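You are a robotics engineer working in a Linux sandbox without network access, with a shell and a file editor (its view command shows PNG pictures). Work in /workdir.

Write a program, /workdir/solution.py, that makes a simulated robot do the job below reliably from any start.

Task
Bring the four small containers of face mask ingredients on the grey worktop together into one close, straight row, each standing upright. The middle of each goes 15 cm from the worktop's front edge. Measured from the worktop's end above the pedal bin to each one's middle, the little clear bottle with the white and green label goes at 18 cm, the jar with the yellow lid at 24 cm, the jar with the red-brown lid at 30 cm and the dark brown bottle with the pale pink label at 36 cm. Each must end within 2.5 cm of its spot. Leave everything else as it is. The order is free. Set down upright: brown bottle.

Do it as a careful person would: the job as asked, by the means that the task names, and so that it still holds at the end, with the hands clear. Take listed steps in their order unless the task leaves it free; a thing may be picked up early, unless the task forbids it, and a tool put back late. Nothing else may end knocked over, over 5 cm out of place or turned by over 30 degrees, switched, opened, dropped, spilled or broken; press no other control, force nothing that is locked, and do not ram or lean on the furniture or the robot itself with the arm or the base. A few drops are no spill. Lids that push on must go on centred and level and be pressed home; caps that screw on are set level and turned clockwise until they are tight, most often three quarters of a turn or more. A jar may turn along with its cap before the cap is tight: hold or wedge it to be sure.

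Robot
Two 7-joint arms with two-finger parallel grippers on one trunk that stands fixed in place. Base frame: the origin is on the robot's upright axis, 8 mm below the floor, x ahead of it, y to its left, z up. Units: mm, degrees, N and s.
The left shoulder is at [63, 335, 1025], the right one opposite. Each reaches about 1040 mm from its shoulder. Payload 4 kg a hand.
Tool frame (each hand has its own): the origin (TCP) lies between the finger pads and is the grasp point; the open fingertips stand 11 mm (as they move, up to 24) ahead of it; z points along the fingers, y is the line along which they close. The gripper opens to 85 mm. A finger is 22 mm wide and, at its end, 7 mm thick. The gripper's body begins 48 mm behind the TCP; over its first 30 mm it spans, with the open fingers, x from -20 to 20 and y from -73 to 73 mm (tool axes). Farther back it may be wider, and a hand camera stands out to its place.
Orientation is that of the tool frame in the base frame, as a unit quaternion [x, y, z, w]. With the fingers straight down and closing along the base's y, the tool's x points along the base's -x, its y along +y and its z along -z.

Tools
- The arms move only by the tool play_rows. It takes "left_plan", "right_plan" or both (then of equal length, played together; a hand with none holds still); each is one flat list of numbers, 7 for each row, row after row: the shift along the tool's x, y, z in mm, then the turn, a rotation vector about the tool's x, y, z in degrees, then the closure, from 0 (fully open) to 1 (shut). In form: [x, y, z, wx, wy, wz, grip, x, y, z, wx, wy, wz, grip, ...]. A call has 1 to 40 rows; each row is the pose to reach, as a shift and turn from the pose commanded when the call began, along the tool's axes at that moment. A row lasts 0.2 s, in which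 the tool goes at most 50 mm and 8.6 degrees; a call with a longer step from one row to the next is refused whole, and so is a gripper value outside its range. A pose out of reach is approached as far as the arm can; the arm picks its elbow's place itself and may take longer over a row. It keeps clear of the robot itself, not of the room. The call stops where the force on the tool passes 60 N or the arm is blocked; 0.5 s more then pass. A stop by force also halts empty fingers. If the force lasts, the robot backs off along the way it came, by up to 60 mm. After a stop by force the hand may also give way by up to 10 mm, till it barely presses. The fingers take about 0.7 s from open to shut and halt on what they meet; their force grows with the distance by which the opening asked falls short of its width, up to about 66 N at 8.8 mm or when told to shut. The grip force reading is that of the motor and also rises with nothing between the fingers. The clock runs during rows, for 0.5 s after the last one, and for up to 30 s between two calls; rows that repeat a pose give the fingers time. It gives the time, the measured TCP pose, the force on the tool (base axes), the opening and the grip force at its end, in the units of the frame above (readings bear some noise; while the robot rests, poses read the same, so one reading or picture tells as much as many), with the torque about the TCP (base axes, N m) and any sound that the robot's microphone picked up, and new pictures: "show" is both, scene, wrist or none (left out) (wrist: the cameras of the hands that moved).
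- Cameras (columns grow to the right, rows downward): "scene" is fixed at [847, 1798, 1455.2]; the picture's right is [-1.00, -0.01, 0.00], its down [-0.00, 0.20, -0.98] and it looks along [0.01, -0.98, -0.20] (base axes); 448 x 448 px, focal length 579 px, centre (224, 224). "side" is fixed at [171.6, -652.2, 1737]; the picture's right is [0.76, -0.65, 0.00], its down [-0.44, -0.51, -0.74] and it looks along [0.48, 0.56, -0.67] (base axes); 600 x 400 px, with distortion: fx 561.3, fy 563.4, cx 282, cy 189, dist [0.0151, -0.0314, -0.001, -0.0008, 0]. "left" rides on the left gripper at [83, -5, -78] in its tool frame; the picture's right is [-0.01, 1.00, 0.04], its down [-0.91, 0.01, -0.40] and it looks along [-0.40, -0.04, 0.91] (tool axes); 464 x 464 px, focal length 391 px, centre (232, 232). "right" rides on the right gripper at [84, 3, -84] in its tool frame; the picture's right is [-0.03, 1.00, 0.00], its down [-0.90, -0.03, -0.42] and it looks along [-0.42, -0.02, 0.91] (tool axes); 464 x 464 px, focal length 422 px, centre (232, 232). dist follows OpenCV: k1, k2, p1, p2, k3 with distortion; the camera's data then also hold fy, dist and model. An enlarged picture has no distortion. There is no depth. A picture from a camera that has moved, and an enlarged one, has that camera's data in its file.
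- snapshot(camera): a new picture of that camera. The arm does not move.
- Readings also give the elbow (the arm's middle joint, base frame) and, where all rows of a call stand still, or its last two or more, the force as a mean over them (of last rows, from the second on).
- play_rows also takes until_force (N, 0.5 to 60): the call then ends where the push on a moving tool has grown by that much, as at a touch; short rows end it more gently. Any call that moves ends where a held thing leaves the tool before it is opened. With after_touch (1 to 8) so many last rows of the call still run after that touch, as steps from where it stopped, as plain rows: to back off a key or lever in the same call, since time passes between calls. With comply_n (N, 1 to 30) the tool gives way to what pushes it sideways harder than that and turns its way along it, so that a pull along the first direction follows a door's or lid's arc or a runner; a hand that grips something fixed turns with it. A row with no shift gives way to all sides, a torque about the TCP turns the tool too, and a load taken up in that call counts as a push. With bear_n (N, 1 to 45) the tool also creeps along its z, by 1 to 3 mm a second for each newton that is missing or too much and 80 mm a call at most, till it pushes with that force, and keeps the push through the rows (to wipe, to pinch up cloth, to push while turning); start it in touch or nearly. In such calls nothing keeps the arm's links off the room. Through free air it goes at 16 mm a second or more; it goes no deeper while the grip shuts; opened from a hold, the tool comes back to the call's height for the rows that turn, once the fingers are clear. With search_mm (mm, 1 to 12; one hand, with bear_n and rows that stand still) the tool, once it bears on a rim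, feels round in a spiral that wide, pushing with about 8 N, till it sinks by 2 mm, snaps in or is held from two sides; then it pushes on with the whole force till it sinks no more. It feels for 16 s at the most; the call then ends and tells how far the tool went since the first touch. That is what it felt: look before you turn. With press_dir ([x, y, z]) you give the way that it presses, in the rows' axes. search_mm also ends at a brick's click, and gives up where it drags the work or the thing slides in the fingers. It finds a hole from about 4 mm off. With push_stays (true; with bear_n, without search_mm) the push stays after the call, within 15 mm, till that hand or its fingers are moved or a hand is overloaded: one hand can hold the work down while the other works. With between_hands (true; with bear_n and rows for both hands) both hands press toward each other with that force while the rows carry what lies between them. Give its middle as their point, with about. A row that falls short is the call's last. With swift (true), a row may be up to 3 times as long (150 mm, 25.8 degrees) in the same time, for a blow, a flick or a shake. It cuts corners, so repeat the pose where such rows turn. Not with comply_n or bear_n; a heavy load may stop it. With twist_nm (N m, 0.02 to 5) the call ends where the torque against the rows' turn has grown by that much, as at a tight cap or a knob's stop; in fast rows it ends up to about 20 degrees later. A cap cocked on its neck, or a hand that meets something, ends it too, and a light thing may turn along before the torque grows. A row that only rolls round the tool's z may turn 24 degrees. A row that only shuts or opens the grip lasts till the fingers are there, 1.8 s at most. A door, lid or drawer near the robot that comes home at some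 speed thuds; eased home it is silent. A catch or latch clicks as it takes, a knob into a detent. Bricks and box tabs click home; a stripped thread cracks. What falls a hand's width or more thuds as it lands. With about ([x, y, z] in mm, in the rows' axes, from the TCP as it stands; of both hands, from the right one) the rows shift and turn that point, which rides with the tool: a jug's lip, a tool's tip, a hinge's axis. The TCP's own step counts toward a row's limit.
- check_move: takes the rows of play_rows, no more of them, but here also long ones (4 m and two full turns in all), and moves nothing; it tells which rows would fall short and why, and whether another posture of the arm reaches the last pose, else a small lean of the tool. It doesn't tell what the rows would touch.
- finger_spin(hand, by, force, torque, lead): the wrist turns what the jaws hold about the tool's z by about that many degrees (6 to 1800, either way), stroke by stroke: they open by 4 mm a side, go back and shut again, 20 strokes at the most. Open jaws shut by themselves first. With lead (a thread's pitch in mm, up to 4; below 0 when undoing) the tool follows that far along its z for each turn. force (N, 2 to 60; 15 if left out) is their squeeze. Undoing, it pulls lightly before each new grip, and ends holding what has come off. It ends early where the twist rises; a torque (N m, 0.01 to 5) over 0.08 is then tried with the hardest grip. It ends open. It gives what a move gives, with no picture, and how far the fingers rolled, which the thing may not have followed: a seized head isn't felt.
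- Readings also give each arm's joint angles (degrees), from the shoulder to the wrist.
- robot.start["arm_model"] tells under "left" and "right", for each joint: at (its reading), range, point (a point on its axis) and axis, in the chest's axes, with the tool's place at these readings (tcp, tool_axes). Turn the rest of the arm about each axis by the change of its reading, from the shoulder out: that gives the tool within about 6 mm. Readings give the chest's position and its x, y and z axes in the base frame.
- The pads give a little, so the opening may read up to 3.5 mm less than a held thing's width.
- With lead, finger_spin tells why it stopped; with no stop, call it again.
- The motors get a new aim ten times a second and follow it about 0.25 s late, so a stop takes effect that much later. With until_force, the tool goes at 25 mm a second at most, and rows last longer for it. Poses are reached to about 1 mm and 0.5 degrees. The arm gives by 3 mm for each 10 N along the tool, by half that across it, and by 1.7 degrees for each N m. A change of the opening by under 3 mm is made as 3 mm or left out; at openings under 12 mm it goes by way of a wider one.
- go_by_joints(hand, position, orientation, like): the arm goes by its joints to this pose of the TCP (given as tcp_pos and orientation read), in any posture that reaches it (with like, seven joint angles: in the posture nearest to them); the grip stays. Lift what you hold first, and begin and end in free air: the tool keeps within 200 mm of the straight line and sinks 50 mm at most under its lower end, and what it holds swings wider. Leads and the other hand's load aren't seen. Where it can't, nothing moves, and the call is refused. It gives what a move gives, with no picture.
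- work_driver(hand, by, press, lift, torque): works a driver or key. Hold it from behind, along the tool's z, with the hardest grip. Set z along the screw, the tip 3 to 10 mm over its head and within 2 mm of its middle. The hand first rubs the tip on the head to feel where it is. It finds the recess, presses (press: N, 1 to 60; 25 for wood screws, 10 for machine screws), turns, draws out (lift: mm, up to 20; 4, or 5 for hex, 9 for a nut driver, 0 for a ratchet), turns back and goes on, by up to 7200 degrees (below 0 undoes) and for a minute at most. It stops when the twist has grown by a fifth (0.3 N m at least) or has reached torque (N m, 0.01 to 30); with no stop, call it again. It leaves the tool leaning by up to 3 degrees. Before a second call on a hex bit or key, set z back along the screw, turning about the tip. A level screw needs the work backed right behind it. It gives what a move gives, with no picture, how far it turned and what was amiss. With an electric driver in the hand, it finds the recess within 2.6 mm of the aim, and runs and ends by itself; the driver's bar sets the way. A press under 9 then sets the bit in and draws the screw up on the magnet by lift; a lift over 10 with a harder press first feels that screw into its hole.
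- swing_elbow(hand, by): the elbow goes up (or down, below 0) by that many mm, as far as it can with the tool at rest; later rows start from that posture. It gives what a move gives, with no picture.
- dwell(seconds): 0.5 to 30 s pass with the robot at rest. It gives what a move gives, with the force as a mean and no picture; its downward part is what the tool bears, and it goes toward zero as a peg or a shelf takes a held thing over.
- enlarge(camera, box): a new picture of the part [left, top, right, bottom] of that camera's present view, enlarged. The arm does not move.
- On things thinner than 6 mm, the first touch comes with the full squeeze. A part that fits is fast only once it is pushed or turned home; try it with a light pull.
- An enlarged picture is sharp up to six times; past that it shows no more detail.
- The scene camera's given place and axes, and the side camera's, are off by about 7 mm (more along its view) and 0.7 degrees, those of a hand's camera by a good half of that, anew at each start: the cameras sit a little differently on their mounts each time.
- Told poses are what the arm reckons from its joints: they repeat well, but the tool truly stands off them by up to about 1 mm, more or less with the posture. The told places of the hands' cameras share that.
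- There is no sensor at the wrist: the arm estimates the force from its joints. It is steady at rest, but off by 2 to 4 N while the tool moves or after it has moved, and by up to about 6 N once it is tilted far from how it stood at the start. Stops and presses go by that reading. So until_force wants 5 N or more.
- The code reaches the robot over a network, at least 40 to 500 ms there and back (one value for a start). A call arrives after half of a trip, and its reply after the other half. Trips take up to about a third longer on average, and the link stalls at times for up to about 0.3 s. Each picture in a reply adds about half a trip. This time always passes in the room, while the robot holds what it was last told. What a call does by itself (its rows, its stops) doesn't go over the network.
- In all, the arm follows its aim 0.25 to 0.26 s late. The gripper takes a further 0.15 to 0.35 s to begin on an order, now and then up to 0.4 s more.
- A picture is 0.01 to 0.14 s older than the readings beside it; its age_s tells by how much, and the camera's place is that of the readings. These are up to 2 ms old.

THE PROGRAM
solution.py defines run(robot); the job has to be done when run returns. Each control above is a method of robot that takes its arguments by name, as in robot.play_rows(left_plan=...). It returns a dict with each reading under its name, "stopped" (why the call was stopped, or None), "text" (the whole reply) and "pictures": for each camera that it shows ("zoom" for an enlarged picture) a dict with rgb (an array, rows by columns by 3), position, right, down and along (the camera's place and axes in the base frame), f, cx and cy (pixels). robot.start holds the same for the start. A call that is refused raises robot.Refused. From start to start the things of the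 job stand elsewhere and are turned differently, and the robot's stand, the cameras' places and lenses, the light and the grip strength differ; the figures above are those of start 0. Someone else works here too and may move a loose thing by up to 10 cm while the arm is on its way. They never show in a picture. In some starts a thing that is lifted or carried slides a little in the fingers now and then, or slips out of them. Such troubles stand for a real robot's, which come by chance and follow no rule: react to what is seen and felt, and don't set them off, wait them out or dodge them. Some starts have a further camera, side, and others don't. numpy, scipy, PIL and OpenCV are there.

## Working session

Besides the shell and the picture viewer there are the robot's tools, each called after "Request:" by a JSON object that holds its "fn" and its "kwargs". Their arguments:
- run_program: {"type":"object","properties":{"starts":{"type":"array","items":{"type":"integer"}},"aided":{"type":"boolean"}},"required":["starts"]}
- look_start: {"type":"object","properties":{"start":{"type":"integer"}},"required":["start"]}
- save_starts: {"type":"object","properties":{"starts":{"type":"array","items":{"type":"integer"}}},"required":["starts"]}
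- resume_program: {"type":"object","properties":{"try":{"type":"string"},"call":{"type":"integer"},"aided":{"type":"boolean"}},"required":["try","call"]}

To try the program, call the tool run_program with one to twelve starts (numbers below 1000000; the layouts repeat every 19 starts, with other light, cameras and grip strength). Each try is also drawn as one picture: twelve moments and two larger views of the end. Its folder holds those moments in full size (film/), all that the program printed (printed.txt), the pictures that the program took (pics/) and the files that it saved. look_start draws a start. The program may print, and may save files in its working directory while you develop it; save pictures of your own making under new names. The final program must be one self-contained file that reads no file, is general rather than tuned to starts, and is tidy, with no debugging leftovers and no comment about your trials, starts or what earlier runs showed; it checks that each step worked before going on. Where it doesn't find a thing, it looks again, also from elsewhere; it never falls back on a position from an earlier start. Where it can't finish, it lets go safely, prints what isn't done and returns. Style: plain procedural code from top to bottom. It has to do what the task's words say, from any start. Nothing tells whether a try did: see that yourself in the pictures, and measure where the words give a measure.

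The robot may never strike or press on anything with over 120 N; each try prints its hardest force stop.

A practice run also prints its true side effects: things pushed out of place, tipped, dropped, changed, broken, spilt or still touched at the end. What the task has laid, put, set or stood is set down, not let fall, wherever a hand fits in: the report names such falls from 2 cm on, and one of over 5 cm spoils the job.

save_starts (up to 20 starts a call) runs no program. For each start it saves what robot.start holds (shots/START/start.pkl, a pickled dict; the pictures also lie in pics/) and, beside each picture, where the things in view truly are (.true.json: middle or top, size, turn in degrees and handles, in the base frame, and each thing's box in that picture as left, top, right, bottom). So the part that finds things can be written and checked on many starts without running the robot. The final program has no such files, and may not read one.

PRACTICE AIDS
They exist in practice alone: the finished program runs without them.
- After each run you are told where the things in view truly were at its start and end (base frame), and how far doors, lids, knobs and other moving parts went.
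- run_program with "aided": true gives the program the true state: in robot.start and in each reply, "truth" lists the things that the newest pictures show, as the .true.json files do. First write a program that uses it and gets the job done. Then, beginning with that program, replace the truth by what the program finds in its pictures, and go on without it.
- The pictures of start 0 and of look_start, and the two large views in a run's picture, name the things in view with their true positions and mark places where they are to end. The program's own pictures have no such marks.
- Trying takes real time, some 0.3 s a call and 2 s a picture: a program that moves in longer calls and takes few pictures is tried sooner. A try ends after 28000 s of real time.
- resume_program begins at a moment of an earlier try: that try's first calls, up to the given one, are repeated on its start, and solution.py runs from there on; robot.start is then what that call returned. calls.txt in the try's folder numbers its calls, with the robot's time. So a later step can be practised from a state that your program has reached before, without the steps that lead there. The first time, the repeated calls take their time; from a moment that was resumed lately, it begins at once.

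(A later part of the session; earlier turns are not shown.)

```bash
cd /workdir && cat src/a_head.py src/d_hand.py
```

```text
"""Set the four face mask containers in a row on the worktop.

The hand cameras survey the worktop. Its speckle gives its height, the true seat of the cameras, its edges
and the free space above it. The containers are then moved one at a time, with a fresh look before each move.

Worktop frame (mm): origin at the top's corner, x from the front edge to the wall, y from the end to the sink, z up.
"""
import itertools

import cv2
import numpy as np
from scipy import ndimage, sparse
from scipy.optimize import least_squares
from scipy.sparse.csgraph import dijkstra
from scipy.spatial.transform import Rotation

HANDS = ("right", "left")
UP = np.array([0.0, 0.0, 1.0])

# Each container: its spot, its lid's colour, its outline as (height, radius) from the foot up, and its grip height.
KINDS = {
    "jar with the yellow lid": {
        "spot": (150, 240), "lid": "yellow", "grip": 68,
        "outline": ((0, 21.5), (69, 21.5), (78, 17), (82, 17), (83, 19.5), (101, 19.5))},
    "jar with the red-brown lid": {
        "spot": (150, 300), "lid": "red", "grip": 42,
        "outline": ((0, 21), (44, 21), (51, 18.5), (58, 19), (59, 20), (74, 20))},
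    "brown bottle": {
        "spot": (150, 360), "lid": "dark", "grip": 65,
        "outline": ((0, 21.5), (62, 21.5), (79, 15), (83, 15), (84, 16.5), (104, 16.5))},
    "clear bottle": {
        "spot": (150, 180), "lid": "dark", "grip": 43,
        "outline": ((0, 15.7), (44, 15.7), (57, 9), (62, 9), (63, 11.6), (80, 11.6))},
}

TOLERANCE = 25        # how far a container may end from its spot
LEEWAY = 10           # how far the whole row may give way to the front, where the rack leaves the fingers no room
NEAR_ENOUGH = 8       # a container that stands farther from its place in the row is set again
TRAVEL = 170          # height of the TCP at which the empty hand passes over everything
CARRY = 30            # a carried container clears the top by this much
LOWEST_GRIP = 28      # height of the TCP at which the fingertips just clear the top
PICK_SPARE = 22       # how much wider than a container the fingers open to take it
DROP_SPARE = 14       # and to let it go
LOW_CLUTTER = 40      # height of the sponge and the brush
HIGH_CLUTTER = 132    # height of the dish rack, and of whatever has not been seen
UPPER_ARM, FOREARM, WRIST_TO_TCP = 420.8, 314.4, 309.5
CAMERA_PLACE, CAMERA_AXIS = (81, 0, -81), (-0.43, 0, 0.9)   # in the tool's frame, near enough for aiming

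# A pose is (x, y, z, heading, tilt): the fingers lean by the tilt from straight down toward the heading.
REST = {"right": (430, -370, 1250, 0, 28), "left": (430, 370, 1250, 0, 28)}
# Reaching out with a nearly straight wrist, an arm can untwist without swinging its elbow.
REACHING = {"right": (740, -330, 1270, 0, 65), "left": (740, 330, 1270, 0, 65)}
POSTURE = [0, 10, 0, 70, 0, 70, 0]
# Poses in the base frame from which the worktop is sought, one sweep after the other till its corner is seen.
SWEEPS = (
    ("right", ((500, -310, 1270, -10, 35), (590, -260, 1260, 15, 32), (470, -130, 1270, 35, 28),
               (500, -50, 1270, 5, 32), (610, -40, 1250, 20, 40))),
    ("right", ((560, -450, 1270, -10, 40), (680, -330, 1250, 0, 45), (700, -150, 1250, 10, 45),
               (420, -220, 1280, 0, 20))),
    ("left", ((500, 200, 1270, -10, 35), (620, 120, 1260, 0, 42), (460, 40, 1270, -35, 28))),
)
# Views of the worktop: the place looked at, and the turn of the hand from the line through its shoulder.
SURVEY = {"right": ((90, 70, 35), (60, 10, 0), (270, 30, 25), (310, 70, -5), (170, 80, -25), (120, 200, 0),
                    (120, 320, 35), (150, 440, 10)),
          "left": ((130, 560, 0), (230, 570, 10), (150, 480, 35), (130, 420, -35), (160, 260, 0))}
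# Places where a container may wait while it is in another's way.
PARKING = ((55, 130), (55, 210), (55, 290), (55, 370), (55, 450), (150, 90), (150, 450))
# The corners of the area that is charted, and the grips that are weighed.
CHART = ((-60, -60), (440, 780))
HEADINGS, TILTS = np.arange(-180, 180, 7.5), np.arange(25, 61, 5.0)


class Surprise(Exception):
    """A step did not go as planned: let go, look again and plan anew."""


# ---------------------------------------------------------------- planning

def attitude(poses):
    """The tool's axes at these poses; the fingers close level and the camera is on the upper side."""
    heading, tilt = np.radians(poses[..., 3]), np.radians(poses[..., 4])
    x = np.stack([np.cos(tilt) * np.cos(heading), np.cos(tilt) * np.sin(heading), np.sin(tilt)], -1)
    z = np.stack([np.sin(tilt) * np.cos(heading), np.sin(tilt) * np.sin(heading), -np.cos(tilt)], -1)
    return np.stack([x, np.cross(z, x), z], -1)


def wrapped(angle):
    return (angle + 180) % 360 - 180


def at_height(poses, height):
    poses = np.array(poses, float)
    poses[..., 2] = height
    return poses


def shoulder(state, hand):
    point = np.add(state["reading"]["chest position"], state["robot"].start["arm_model"][hand]["point"][1])
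    return (point - state["origin"]) @ state["axes"]


def bearing(state, hand, places):
    offset = np.asarray(places)[..., :2] - shoulder(state, hand)[:2]
    return np.degrees(np.arctan2(offset[..., 1], offset[..., 0]))


def swivel(state, hand, poses):
    """How far the hand is turned from the line through its shoulder."""
    return wrapped(poses[..., 3] - bearing(state, hand, poses))


def unwound(state, hand, pose):
    """The same pose, with its heading counted from the line through the shoulder, so that turns go the arm's way."""
    return np.r_[pose[:3], bearing(state, hand, pose) + swivel(state, hand, pose), pose[4]]


def wrist_at(poses):
    return poses[..., :3] - WRIST_TO_TCP * attitude(poses)[..., 2]


def strain(state, hand, poses):
    """How awkward these poses are with the elbow up, a straight wrist above all; infinite if out of reach."""
    along = attitude(poses)[..., 2]
    wrist = wrist_at(poses) - shoulder(state, hand)
    span = np.linalg.norm(wrist, axis=-1, keepdims=True)
    line = wrist / span
    above = UP - line[..., 2:] * line
    forward = (UPPER_ARM ** 2 - FOREARM ** 2 + span ** 2) / (2 * span)
    rise = np.sqrt(np.maximum(UPPER_ARM ** 2 - forward ** 2, 0))
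    elbow = forward * line + rise * above / np.linalg.norm(above, axis=-1, keepdims=True)
    bend = np.degrees(np.arccos(np.clip(((wrist - elbow) * along).sum(-1) / FOREARM, -1, 1)))
    turn = swivel(state, hand, poses)
    cost = 0.2 * (turn / 90) ** 2 + 0.1 * ((abs(poses[..., 4]) - 35) / 25) ** 2 + 0.5 * ramp(-bend, -30, -12)
    return np.where((abs(span[..., 0] - 510) < 205) & (bend < 110) & (abs(turn) < 100), cost, np.inf)


def in_reach(state, hand, poses):
    return np.isfinite(strain(state, hand, poses)).all()


def finger_tip(opening):
    """How far the fingertips stand ahead of the TCP."""
    return np.interp(opening, (0, 42, 64, 85), (24, 22, 18, 11))


def hand_points(opening):
    """Points on the outside of the hand and of the round wrist behind it, in the tool's frame."""
    half, tip = opening / 2, finger_tip(opening)
    boxes = [((-11, 11), (half, half + 13), (tip - 38, tip), 8),                    # finger
             ((-20, 20), (half, half + 14), (tip - 55, tip - 38), 10),              # inner link
             ((-14, 14), (half + 14, half + 31), (tip - 62, tip - 43), 10),         # knuckle
             ((-14, 14), (45, max(70, half + 31)), (-92, tip - 62), 14),            # outer link
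             ((-20, 20), (0, 45), (-100, -48), 15),                                 # palm
             ((-57, -25), (0, 18), (-120, -80), 14),                                # plug
             ((39, 72), (0, 47), (-168, -138), 17),                                 # block on the wrist
             ((62, 102), (0, 24), (-112, -74), 20)]                                 # camera
    points = [(39 * np.cos(a), 39 * np.sin(a), z) for a in np.linspace(0, np.pi, 9) for z in range(-280, -99, 18)]
    for *ranges, spacing in boxes:
        grid = np.stack(np.meshgrid(*(np.linspace(a, b, int(np.ceil((b - a) / spacing)) + 1) for a, b in ranges)), -1)
        points.extend(grid[np.isclose(grid[..., None], ranges).any((-1, -2))])
    return np.concatenate([points, np.multiply(points, (1, -1, 1))])


def placed(points, poses):
    """Points of the tool's frame at each of these poses."""
    return poses[..., None, :3] + points @ np.swapaxes(attitude(poses), -1, -2)


def clutter_gap(state, points):
    """The least distance from each set of points to the rack, the sponge and the like."""
    cells = np.clip(points[..., :2] - state["low"], 0, np.subtract(CHART[1], CHART[0]) - 1)
    gaps = [np.maximum(sample(field, cells), points[..., 2] - height).min(-1) for height, field in state["clutter"]]
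    return np.min(gaps + [np.full(points.shape[:-2], 99.0)], axis=0)


def least_gap(state, points, others):
    return np.min([clutter_gap(state, points)] + [distance_to(other, points).min(-1) for other in others], axis=0)


def tightness(gap):
    """The cost of passing this close to something."""
    return np.where(gap < -3, np.inf, 6 * (np.maximum(24 - gap, 0) / 24) ** 4)


def spaced(waypoints, step, turn):
    """Poses along the waypoints, at most this many mm and degrees apart, closer for a soft start and stop."""
    waypoints = np.array(waypoints, float)
    legs = np.diff(waypoints, axis=0)
    lengths = np.maximum(np.linalg.norm(legs[:, :3], axis=1) / step, np.linalg.norm(legs[:, 3:], axis=1) / turn)
    marks = np.r_[0, np.cumsum(lengths + 1e-6)]
    count = int(np.ceil(marks[-1])) + 2
    pace = np.minimum(np.minimum(np.arange(count), np.arange(count)[::-1]) + 1, 3)
    reached = np.cumsum(pace) / pace.sum() * marks[-1]
    return np.column_stack([np.interp(reached, marks, column) for column in waypoints.T])


def standing(thing, place):
    return dict(thing, foot=np.array([place[0], place[1], 0.0]), axis=UP)


def others_than(state, thing):
    return [other for name, other in state["things"].items() if name != thing["name"]]


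def choose_row(state):
    """Fix each container's place in the row."""
    room = clutter_gap(state, np.array([(*kind["spot"], 0.0) for kind in KINDS.values()]))
    state["row"] = {name: np.subtract(kind["spot"], (np.clip(70 - room, 0, LEEWAY), 0)) for name, kind in KINDS.items()}


def in_row(state, thing):
    return is_upright(thing) and np.linalg.norm(thing["foot"][:2] - state["row"][thing["name"]]) <= NEAR_ENOUGH


def grip_height(thing):
    kind = KINDS[thing["name"]]
    return size_of(thing)[0] - kind["outline"][-1][0] + kind["grip"] - (0 if is_upright(thing) else 6)


def grip_point(thing):
    point = thing["foot"] + grip_height(thing) * thing["axis"]
    return at_height(point, max(point[2], LOWEST_GRIP))


def open_for(thing, spare):
    return 2 * size_of(thing)[1] + spare


def cheapest_way(first, last, toll):
    """Waypoints between two poses of one height and tilt, where toll(poses) is the cost for each mm or degree."""
    turns = np.arange(min(first[3], last[3]) - 75, max(first[3], last[3]) + 76, 15)
    lines = (np.arange(30, 340, 12), np.arange(30, 660, 15), (), turns, ())
    grid = np.stack(np.meshgrid(*(np.union1d(line, ends) for line, *ends in zip(lines, first, last))), -1)
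    poses = grid.reshape(-1, 5)
    tolls = np.concatenate([toll(part) for part in np.array_split(poses, 60)])
    index = np.arange(len(poses)).reshape(grid.shape[:-1])
    a, b = (np.concatenate([np.delete(index, end, axis).ravel() for axis in range(5)]) for end in (0, -1))
    links = np.linalg.norm(poses[a] - poses[b], axis=1) * (tolls[a] + tolls[b]) / 2 + 1e-6
    start, goal = (np.linalg.norm(poses - pose, axis=1).argmin() for pose in (first, last))
    to_go, onward = dijkstra(sparse.csr_matrix((links, (a, b)), shape=(len(poses),) * 2), False, goal, True)
    trail = [start]
    while trail[-1] != goal:
        trail.append(onward[trail[-1]])
    corners = [start]
    while corners[-1] != goal:
        for ahead in trail[:trail.index(corners[-1]):-1]:
            leg = poses[[corners[-1], ahead]]
            short_cut = np.linalg.norm(leg[1] - leg[0]) * toll(np.linspace(*leg, 40)).mean()
            if short_cut <= to_go[corners[-1]] - to_go[ahead]:
                break
        corners.append(ahead)
    return list(poses[corners])


def carry_path(state, move, lift):
    """Waypoints at this lift from over the pick to over the drop, round the other things; None if there is no way."""
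    hand, thing, others = move["hand"], move["thing"], move["others"]
    pick, drop = unwound(state, hand, move["pick"]), unwound(state, hand, move["drop"])
    first, last = at_height([pick, drop], max(pick[2], drop[2]) + lift)
    route = [np.r_[pose[:4], (pick[4] + drop[4]) / 2] for pose in (first, last)]
    load = (rings_of(thing, 25.0, 12)[0].reshape(-1, 3) - pick[:3]) @ attitude(pick)
    points = np.concatenate([hand_points(open_for(thing, 0)), load])
    points = points[placed(points, route[0])[:, 2].argsort()]
    lifted = placed(points, route[0])
    underside = points[np.unique(lifted[lifted[:, 2] < HIGH_CLUTTER + 24, :2] // 10, axis=0, return_index=True)[1]]

    def toll(poses):
        tight = tightness(least_gap(state, placed(underside, poses), others))
        brink = ramp(-poses[:, :2].min(1), -60, -20)
        return 1 + 3 * brink + 8 * np.minimum(tight, 100) + np.minimum(strain(state, hand, poses), 1000)

    if toll(np.linspace(*route, 40)).mean() > 1.3:
        route = cheapest_way(*route, toll)
    if pick[4] != drop[4]:
        route = [first, *route, last]
    poses = np.vstack([first, spaced(route, 8, 4)])
    gaps = least_gap(state, placed(points, poses), others)
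    return route if in_reach(state, hand, poses) and gaps.min() > min(8, gaps[0], gaps[-1]) - 3 else None


def grip_costs(state, thing, is_there, neighbours):
    """The cost and heading of the best grip on a standing container, by each neighbour's place, hand and tilt."""
    poses = np.array([[(*grip_point(thing), heading, tilt) for heading in HEADINGS] for tilt in TILTS])
    strains = np.array([strain(state, hand, np.array([poses, at_height(poses, TRAVEL)])).max(0) for hand in HANDS])
    radius = size_of(thing)[1]
    has_room = is_there or clutter_gap(state, thing["foot"][None]) > radius
    strains += 0 if has_room and is_upright(thing) else np.inf
    usable = np.isfinite(strains).any(0)
    usable[0, 0] = True
    points = placed(hand_points(open_for(thing, PICK_SPARE if is_there else DROP_SPARE)), poses[usable])
    tight = tightness(clutter_gap(state, points))
    for places in neighbours:
        gaps = np.full((len(places), len(points)), 99.0)
        for gap, other in zip(gaps, places):
            apart = distance_to(other, thing["foot"] + radius * UP) - radius
            if apart < 200:
                gap[:] = distance_to(other, points).min(-1) if is_there or apart > 6 else -99
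        tight = np.maximum(tight[..., None, :], tightness(gaps))
    costs = np.tile(strains, (*tight.shape[:-1], 1, 1, 1))
    costs[..., usable] += tight[..., None, :]
    return costs.min(-1), HEADINGS[costs.argmin(-1)]


def distrust(state, thing, hand, tilt):
    """The extra cost of a hand and tilt with which moving this container has gone wrong before."""
    return sum(0.1 + 0.2 * (abs(tilt - move["pick"][4]) < 7) for move in state["mishaps"]
               if (move["thing"]["name"], move["hand"]) == (thing["name"], hand))


def list_moves(state, places, layouts):
    """All moves between the layouts that these places allow, as columns; the last three are by hand and tilt."""
    columns = []
    for which, own in enumerate(places):
        neighbours = places[:which] + places[which + 1:]
        costs, headings = zip(*(grip_costs(state, thing, thing is own[0], neighbours) for thing in own))
        doubts = np.array([np.zeros(len(TILTS)) + distrust(state, own[0], hand, TILTS) for hand in HANDS])
        for start, end in itertools.product(range(len(own)), range(1, len(own))):
            line = np.linspace(own[start]["foot"], own[end]["foot"], 20) + 20 * UP
            length = 1 + np.linalg.norm(line[-1] - line[0]) / 2000
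            for others in neighbours:
                length = np.add.outer(length, [0.25 * (distance_to(other, line[3:-3]).min() < 30) for other in others])
            cost = length[..., None, None] + costs[start] + costs[end] + doubts
            before, after = (np.take(layouts, index, which).ravel() for index in (start, end))
            columns.append((before, after, np.full(len(before), which),
                            *(part.reshape(-1, *doubts.shape) for part in (cost, headings[start], headings[end]))))
    return [np.concatenate(column) for column in zip(*columns)]


def ordering_move(state):
    """The first move of the easiest order that brings most containers to their spots; some may be parked on the way."""
    parking = [place for place in PARKING if clutter_gap(state, np.array([[*place, 0.0]])) > 35]
    places = [[thing] + [standing(thing, place) for place in (state["row"][name], *parking)]
              for name, thing in state["things"].items()]
    scenes = list(itertools.product(*places))
    left = np.array([sum(not in_row(state, thing) for thing in scene) for scene in scenes])
    if not left[0]:
        return None
    layouts = np.arange(len(scenes)).reshape([len(own) for own in places])
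    before, after, mover, costs, picks, drops = list_moves(state, places, layouts)
    moves = {}
    for _ in range(12):
        graph = sparse.csr_matrix((costs.min((1, 2)), (before, after)), shape=(len(scenes),) * 2)
        spent, previous = dijkstra(graph, True, 0, True)
        layout, move, settled = (spent + 100 * left).argmin(), None, True
        while layout:
            edge = np.flatnonzero((before == previous[layout]) & (after == layout))[0]
            hand, tilt = np.unravel_index(costs[edge].argmin(), costs[edge].shape)
            layout = before[edge]
            if (edge, hand) not in moves:
                thing, goal = scenes[layout][mover[edge]], scenes[after[edge]][mover[edge]]
                move = {"hand": HANDS[hand], "thing": thing, "goal": goal,
                        "others": [other for other in scenes[layout] if other is not thing],
                        "pick": np.r_[grip_point(thing), picks[edge, hand, tilt], TILTS[tilt]],
                        "drop": np.r_[grip_point(goal), drops[edge, hand, tilt], TILTS[tilt]]}
                moves[edge, hand] = dict(move, route=carry_path(state, move, CARRY))
                if not moves[edge, hand]["route"]:
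                    costs[edge, hand] += 6
                    settled = False
            move = moves[edge, hand]
        if settled:
            break
    return move


def effort(state, hand, thing, poses):
    """The cost of holding a lying container at these poses, coming from above."""
    awkward = strain(state, hand, np.vstack([poses, at_height(poses[0], TRAVEL)])).max()
    if np.isinf(awkward):
        return awkward
    points = placed(hand_points(open_for(thing, PICK_SPARE)), np.array(poses))
    return awkward + tightness(least_gap(state, points, others_than(state, thing)).min())


def swing_sites(state, thing):
    """Where a hand has the most reach and room to swing back by a right angle: (cost, hand, last pose)."""
    sites = []
    for hand, x, y, side in itertools.product(HANDS, (55, 85, 120), range(60, 500, 35), (-90, 90)):
        poses = [np.r_[x, y, grip_height(thing), bearing(state, hand, (x, y)) + side, tilt] for tilt in (-45, 0, 45)]
        sites.append((effort(state, hand, thing, poses) + 40 / min(x, y), hand, poses[0]))
    return sorted((site for site in sites if np.isfinite(site[0])), key=lambda site: site[0])[:6]


def standing_up(state, thing):
    """Ways to stand a lying container up, taken from its lid's end: (cost, hand, pick, drop)."""
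    pick = np.r_[grip_point(thing), np.degrees(np.arctan2(-thing["axis"][1], -thing["axis"][0])), 45]
    return [(cost + effort(state, hand, thing, [pick]), hand, pick, site)
            for cost, hand, site in swing_sites(state, thing)]


def laying_ready(state, thing):
    """Ways to lay a lying container where and how the next move can stand it up: (cost, hand, pick, drop)."""
    ways, sites = [], swing_sites(state, thing)
    for hand, turn, tilt in itertools.product(HANDS, (0, 180), (10, 25, 40, 55)):
        pick = np.r_[grip_point(thing), np.degrees(np.arctan2(-thing["axis"][1], -thing["axis"][0])) + turn, tilt]
        taking = effort(state, hand, thing, [pick])
        if np.isinf(taking):
            continue
        for (cost, next_hand, site), side in itertools.product(sites, range(-90, 91, 45)):
            drop = np.r_[site[:2], pick[2], bearing(state, hand, site) + side, tilt]
            retaking = min(effort(state, next_hand, thing, [np.r_[drop[:3], drop[3] - turn, 45]]), 5)
            ways.append((cost + taking + effort(state, hand, thing, [drop]) + retaking, hand, pick, drop))
    return ways


def righting_move(state, ways_for):
    """The easiest of these ways that has a clear route, for any container that lies; None if there is none."""
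    for thing in state["things"].values():
        ways = ways_for(state, thing) if state["rightings"] < 7 and not is_upright(thing) else []
        for cost, hand, pick, drop in sorted(ways, key=lambda way: way[0])[:10]:
            move = {"hand": hand, "thing": thing, "goal": None, "others": others_than(state, thing),
                    "pick": pick, "drop": drop}
            move["route"] = np.isfinite(cost) and carry_path(state, move, CARRY)
            if move["route"]:
                state["rightings"] += 1
                return move
    return None


def next_move(state):
    """What to move next, with its route: round the other things, and over them only if it must be. None if nothing."""
    move = righting_move(state, standing_up) or righting_move(state, laying_ready) or ordering_move(state)
    if move and not move["route"]:
        move["route"] = carry_path(state, move, 80) or carry_path(state, move, HIGH_CLUTTER + 10)
    return move
```

```bash
cd /workdir && cat src/e_act.py
```

```text
# ---------------------------------------------------------------- moving

def frame_turn(state):
    return np.degrees(np.arctan2(state["axes"][1, 0], state["axes"][0, 0]))


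def from_base(state, pose):
    return np.r_[(pose[:3] - state["origin"]) @ state["axes"], pose[3] - frame_turn(state), pose[4]]


def tool_of(state, hand):
    reading = state["reading"]
    return np.array(reading[hand + "_tcp_pos"], float), Rotation.from_quat(reading[hand + "_orientation"]).as_matrix()


def pose_of(state, hand):
    tcp, tool = tool_of(state, hand)
    angles = np.degrees([np.arctan2(tool[0, 1], -tool[1, 1]), np.arctan2(tool[2, 0], -tool[2, 2])])
    return unwound(state, hand, from_base(state, np.r_[tcp, angles]))


def play(state, hand, rows, **options):
    """Play these rows with the opening last asked for. Returns why they were stopped or refused, or None."""
    closure = float(np.clip(1 - state["asked"][hand] / 85, 0, 1))
    plan = [float(value) for row in rows for value in (*row, closure)]
    try:
        state["reading"] = state["robot"].play_rows(**{hand + "_plan": plan}, **options)
    except state["robot"].Refused as refusal:
        return f"refused: {refusal}"
    return state["reading"]["stopped"]


def glide(state, hand, waypoints, step=40, turn=5.5, **options):
    """Go through the waypoints by at most this many mm and degrees a row. Returns why it stopped early, or None."""
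    poses = spaced([pose_of(state, hand)] + [unwound(state, hand, pose) for pose in waypoints], step, turn)
    for part in np.array_split(poses, int(np.ceil(max(len(poses) / 32, np.ptp(poses[:, 3]) / 140)))):
        tcp, tool = tool_of(state, hand)
        shifts = (state["origin"] + part[:, :3] @ state["axes"].T - tcp) @ tool
        turns = Rotation.from_matrix(tool.T @ state["axes"] @ attitude(part)).as_rotvec(degrees=True)
        rows = np.c_[shifts, turns]
        lead_in = np.linspace(0, rows[0], int(np.linalg.norm(turns[0]) // 8) + 2)[1:-1]
        stopped = play(state, hand, np.vstack([lead_in, rows]), **options)
        miss = pose_of(state, hand) - part[-1]
        if stopped:
            return stopped
        if np.linalg.norm(miss[:3]) > 8 or np.abs(wrapped(miss[3:])).max() > 3:
            state["cramped"].add(hand)
            return "it fell short"
    return None


def go(state, hand, waypoints, step=40, turn=5.5, **options):
    """Glide, and make sure that the hand got there."""
    stopped = glide(state, hand, waypoints, step, turn, **options)
    if stopped:
        raise Surprise(f"the {hand} hand did not get there ({stopped})")


def set_fingers(state, hand, opening):
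    state["asked"][hand] = opening
    play(state, hand, np.zeros((3, 6)))


def lift_elbow(state, hand):
    """Bring an elbow that has swung aside back over the arm's line, where it is clear of the walls."""
    elbow = (state["reading"][hand + "_elbow"] - state["origin"]) @ state["axes"] - shoulder(state, hand)
    line = np.radians(bearing(state, hand, wrist_at(pose_of(state, hand))))
    if abs(elbow[1] * np.cos(line) - elbow[0] * np.sin(line)) > 120:
        try:
            state["reading"] = state["robot"].swing_elbow(hand=hand, by=200)
        except state["robot"].Refused:
            state["cramped"].add(hand)


def rise(state, hand):
    """Take the empty hand straight up to the travel height, open it wide and bring its camera to the upper side."""
    pose = pose_of(state, hand)
    if pose[2] < TRAVEL - 5:
        glide(state, hand, [at_height(pose, TRAVEL)], step=16)
    state["asked"][hand] = 85
    if pose[4] < 0:
        glide(state, hand, [np.r_[0.8 * pose[:2] + 0.2 * shoulder(state, hand)[:2], TRAVEL + 50, pose[3], 25]])
    lift_elbow(state, hand)


def rest(state, hand):
    home = from_base(state, np.array(REST[hand], float))
    if np.linalg.norm((pose_of(state, hand) - home)[:3]) > 20:
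        rise(state, hand)
        glide(state, hand, [home])


def take_posture(state, hand, pose):
    """Go by the joints to about this pose of the base frame, with the elbow up and the wrist in mid range."""
    robot = state["robot"]
    orientation = Rotation.from_matrix(attitude(np.array(pose, float))).as_quat().tolist()
    for shift in ((0, 0, 0), (50, 0, 0), (0, 0, 50), (-40, 0, -30)):
        position = np.add(pose[:3], shift).tolist()
        try:
            state["reading"] = robot.go_by_joints(hand=hand, position=position, orientation=orientation, like=POSTURE)
            state["cramped"].discard(hand)
            return
        except robot.Refused:
            state["cramped"].add(hand)


def get_ready(state, hand):
    """Take the other hand out of the way, and untwist this arm if it fell short or a joint has swung round."""
    rest(state, HANDS[1 - HANDS.index(hand)])
    joints = state["reading"][hand + "_joint angles"]
    if hand in state["cramped"] or joints[5] < 0 or np.abs(joints[:5:2]).max() > 120:
        rise(state, hand)
        glide(state, hand, [from_base(state, np.array(REACHING[hand], float))])
        take_posture(state, hand, REACHING[hand])


def unfold(state):
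    """Lift both hands and turn them so that their cameras look down from the far side."""
    for hand in HANDS:
        tcp, tool = tool_of(state, hand)
        if tcp[2] < 1165:
            play(state, hand, [np.r_[part * (1170 - tcp[2]) * UP @ tool, 0, 0, 0] for part in np.linspace(0.125, 1, 8)])
        take_posture(state, hand, REST[hand])


# ---------------------------------------------------------------- looking

def photograph(state, hand):
    picture = state["robot"].snapshot(camera=hand)["pictures"][hand]
    return make_view(hand, picture, *tool_of(state, hand), state["reading"][hand + "_opening"])


def glance(state, hand):
    """A new view, compared with the chart of the worktop."""
    view = photograph(state, hand)
    frame_view(state, view)
    lay_flat(view, state["cells"])
    settle_view(view, state["pattern"])
    lay_flat(view, state["cells"])
    mark_bare(view, state["pattern"])
    mark_colours(state, view)
    view["clear"] = view["shown"]
    return view


def aim_camera(state, hand, x, y, turn, distance=350):
    """Point the hand's camera at a place on the worktop, from as steeply above as the arm can. Tells if it could."""
    get_ready(state, hand)
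    target = np.add(CAMERA_PLACE, np.multiply(distance, CAMERA_AXIS))
    for tilt in range(22, 68, 3):
        pose = np.array([x, y, 0, bearing(state, hand, (x, y)) + turn, tilt], float)
        pose[:3] -= attitude(pose) @ target
        pose[2] = max(pose[2], TRAVEL)
        if in_reach(state, hand, pose):
            glide(state, hand, [pose])
            return True
    return False


def look_down(state, hand, pose):
    """A view of what is at this pose, from the travel height; a hand that leans far draws back for it."""
    back = 3 * max(pose[4] - 45, 0) * attitude(np.r_[pose[:4], 0])[:, 0]
    go(state, hand, [at_height(pose - np.r_[back, 0, 0], TRAVEL)])
    return glance(state, hand)


def tour(state, attempt):
    """Views of the whole working area; each further attempt looks from somewhat elsewhere."""
    dx, dy, distance = ((0, 0, 350), (25, 30, 380), (-25, -25, 400))[attempt % 3]
    views = []
    for hand in sorted(HANDS, key=lambda hand: -tool_of(state, hand)[0][0]):
        for x, y, turn in SURVEY[hand]:
            if aim_camera(state, hand, x + dx, y + dy, turn, distance):
                views.append(photograph(state, hand))
    return views


def find_worktop(state):
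    """Set the worktop's frame, roughly from a sweep ahead of the robot, then from a tour, whose views are returned."""
    views = []
    for hand, poses in SWEEPS:
        get_ready(state, hand)
        for pose in poses:
            glide(state, hand, [from_base(state, np.array(pose, float))])
            views.append(photograph(state, hand))
        if calibrate(state, views):
            chart_worktop(state, views, (250, -600), (1100, 450))
            if find_corner(state, views):
                close = tour(state, 0)
                calibrate(state, views[:5] + close)
                chart_worktop(state, close, *CHART)
                find_corner(state, close)
                sharpen_corner(state, close)
                return close
    return None


def take_stock(state, views=None):
    """Find all four containers anew, looking again from elsewhere while one is missing."""
    for attempt in range(3):
        views = views or tour(state, attempt)
        chart_worktop(state, views, *CHART)
        state["things"] = find_things(state, views)
        if len(state["things"]) == len(KINDS):
            return
        views = None


def check_scene(state, view, move):
    """Make sure that no container in view has gone and that nothing new is on the move's route.

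    An alarm on the route that repeated surveys have not borne out is put down to glare.
    """
    things = state["things"].values()
    for thing in things:
        if has_left(state, view, thing):
            raise Surprise(f"the {thing['name']} is no longer where it was")
    if state["alarms"] < 2 and is_blocked(state, view, spaced(move["route"], 10, 90), things):
        state["alarms"] += 1
        raise Surprise("something new is in the way")


def sight(state, views, thing):
    """Make sure that the container is where it is thought to be, and correct its place by these views."""
    seen = confirm(state, views, thing)
    if not seen:
        raise Surprise(f"the {thing['name']} is not where it should be")
    seen["foot"] = (thing["foot"] + len(views) * seen["foot"]) / (1 + len(views))
    state["things"][thing["name"]] = seen
    return seen


def check_row(state):
    """Measure the finished row from two sides."""
    hand = max(HANDS, key=lambda hand: tool_of(state, hand)[0][0])
    views = []
    for x, y, turn in ((120, 310, 15), (120, 230, -15)):
        if aim_camera(state, hand, x, y, turn, 380):
            views.append(glance(state, hand))
    for name in KINDS:
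        if name not in state["things"] or not in_row(state, sight(state, views, state["things"][name])):
            raise Surprise(f"the {name} does not stand on its spot")


# ---------------------------------------------------------------- the job

def is_gripping(state, hand):
    return state["reading"][hand + "_grasp_force"] > 8


def pick_up(state, move):
    """Grip the container, after making sure from above and again between the fingers that it is there."""
    hand, name = move["hand"], move["thing"]["name"]
    if aim_camera(state, hand, *spaced(move["route"], 10, 90)[:, :2].mean(0), 0, 400):
        check_scene(state, glance(state, hand), move)
    view = look_down(state, hand, move["pick"])
    thing = sight(state, [view], move["thing"])
    check_scene(state, view, move)
    move["pick"][:2] = move["route"][0][:2] = grip_point(thing)[:2]
    set_fingers(state, hand, open_for(thing, PICK_SPARE))
    go(state, hand, [at_height(move["pick"], TRAVEL), move["pick"]], step=5, until_force=10)
    if is_upright(thing) and not confirm(state, [glance(state, hand)], thing):
        raise Surprise(f"the {name} is not between the fingers")
    set_fingers(state, hand, open_for(thing, -8))
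    opening = state["reading"][hand + "_opening"]
    if not (is_gripping(state, hand) and -5.5 < opening - open_for(thing, 0) < 4):
        raise Surprise(f"the fingers, {opening:.0f} mm apart, don't hold the {name}")


def carry(state, move):
    """Lift the container and take it along its route; fingers that close further have lost its body."""
    hand = move["hand"]
    width = state["reading"][hand + "_opening"]
    for waypoints, step in ((move["route"][:1], 5), (move["route"][1:], 10)):
        go(state, hand, waypoints, step=step, turn=5)
        if not is_gripping(state, hand) or state["reading"][hand + "_opening"] < width - 2.5:
            raise Surprise(f"the {move['thing']['name']} has slid in the fingers")


def set_down(state, move, level):
    """Lower what the hand still holds till it bears on the worktop, let go and lift the hand clear."""
    hand = move["hand"]
    if is_gripping(state, hand):
        glide(state, hand, [at_height(pose_of(state, hand), level - 5)], step=2.5, until_force=8)
    if state["asked"][hand] < open_for(move["thing"], DROP_SPARE):
        set_fingers(state, hand, open_for(move["thing"], DROP_SPARE))
    rise(state, hand)


def transfer(state, move):
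    if not move["route"]:
        raise Surprise(f"there is no clear way for the {move['thing']['name']}")
    try:
        pick_up(state, move)
        carry(state, move)
    finally:
        set_down(state, move, min(move["pick"][2], move["drop"][2]))
    state["alarms"] = 0
    if move["goal"]:
        sight(state, [look_down(state, move["hand"], move["drop"])], move["goal"])
    else:
        take_stock(state)


def arrange(state):
    """Move containers till the row is seen to be right, or nothing more can be done."""
    idle = 0
    for _ in range(24):
        move = next_move(state)
        try:
            if not move:
                check_row(state)
                return
            transfer(state, move)
        except Surprise as trouble:
            print(f"Looking again: {trouble}.")
            take_stock(state)
            state["mishaps"] += [move] if move else []
            idle = 0 if move else idle + 1
            if idle == 3:
                return


def report(state):
    for name in KINDS:
        thing = state["things"].get(name)
        if not thing:
            print(f"Not done: the {name} was not found.")
        elif not is_upright(thing):
            print(f"Not done: the {name} lies on its side.")
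        else:
            miss = np.linalg.norm(thing["foot"][:2] - KINDS[name]["spot"])
            print(f"{'Done' if miss <= TOLERANCE else 'Not done'}: the {name} stands {miss:.0f} mm from its spot.")


def run(robot):
    state = {"robot": robot, "reading": robot.start, "origin": np.zeros(3), "axes": np.eye(3),
             "mount": {hand: np.zeros(6) for hand in HANDS}, "asked": {hand: 85 for hand in HANDS},
             "things": {}, "mishaps": [], "alarms": 0, "rightings": 0, "cramped": set()}
    unfold(state)
    views = find_worktop(state)
    if views:
        take_stock(state, views)
        choose_row(state)
        arrange(state)
    else:
        print("Not done: the worktop's corner was not found.")
    for hand in HANDS:
        rest(state, hand)
    report(state)
```

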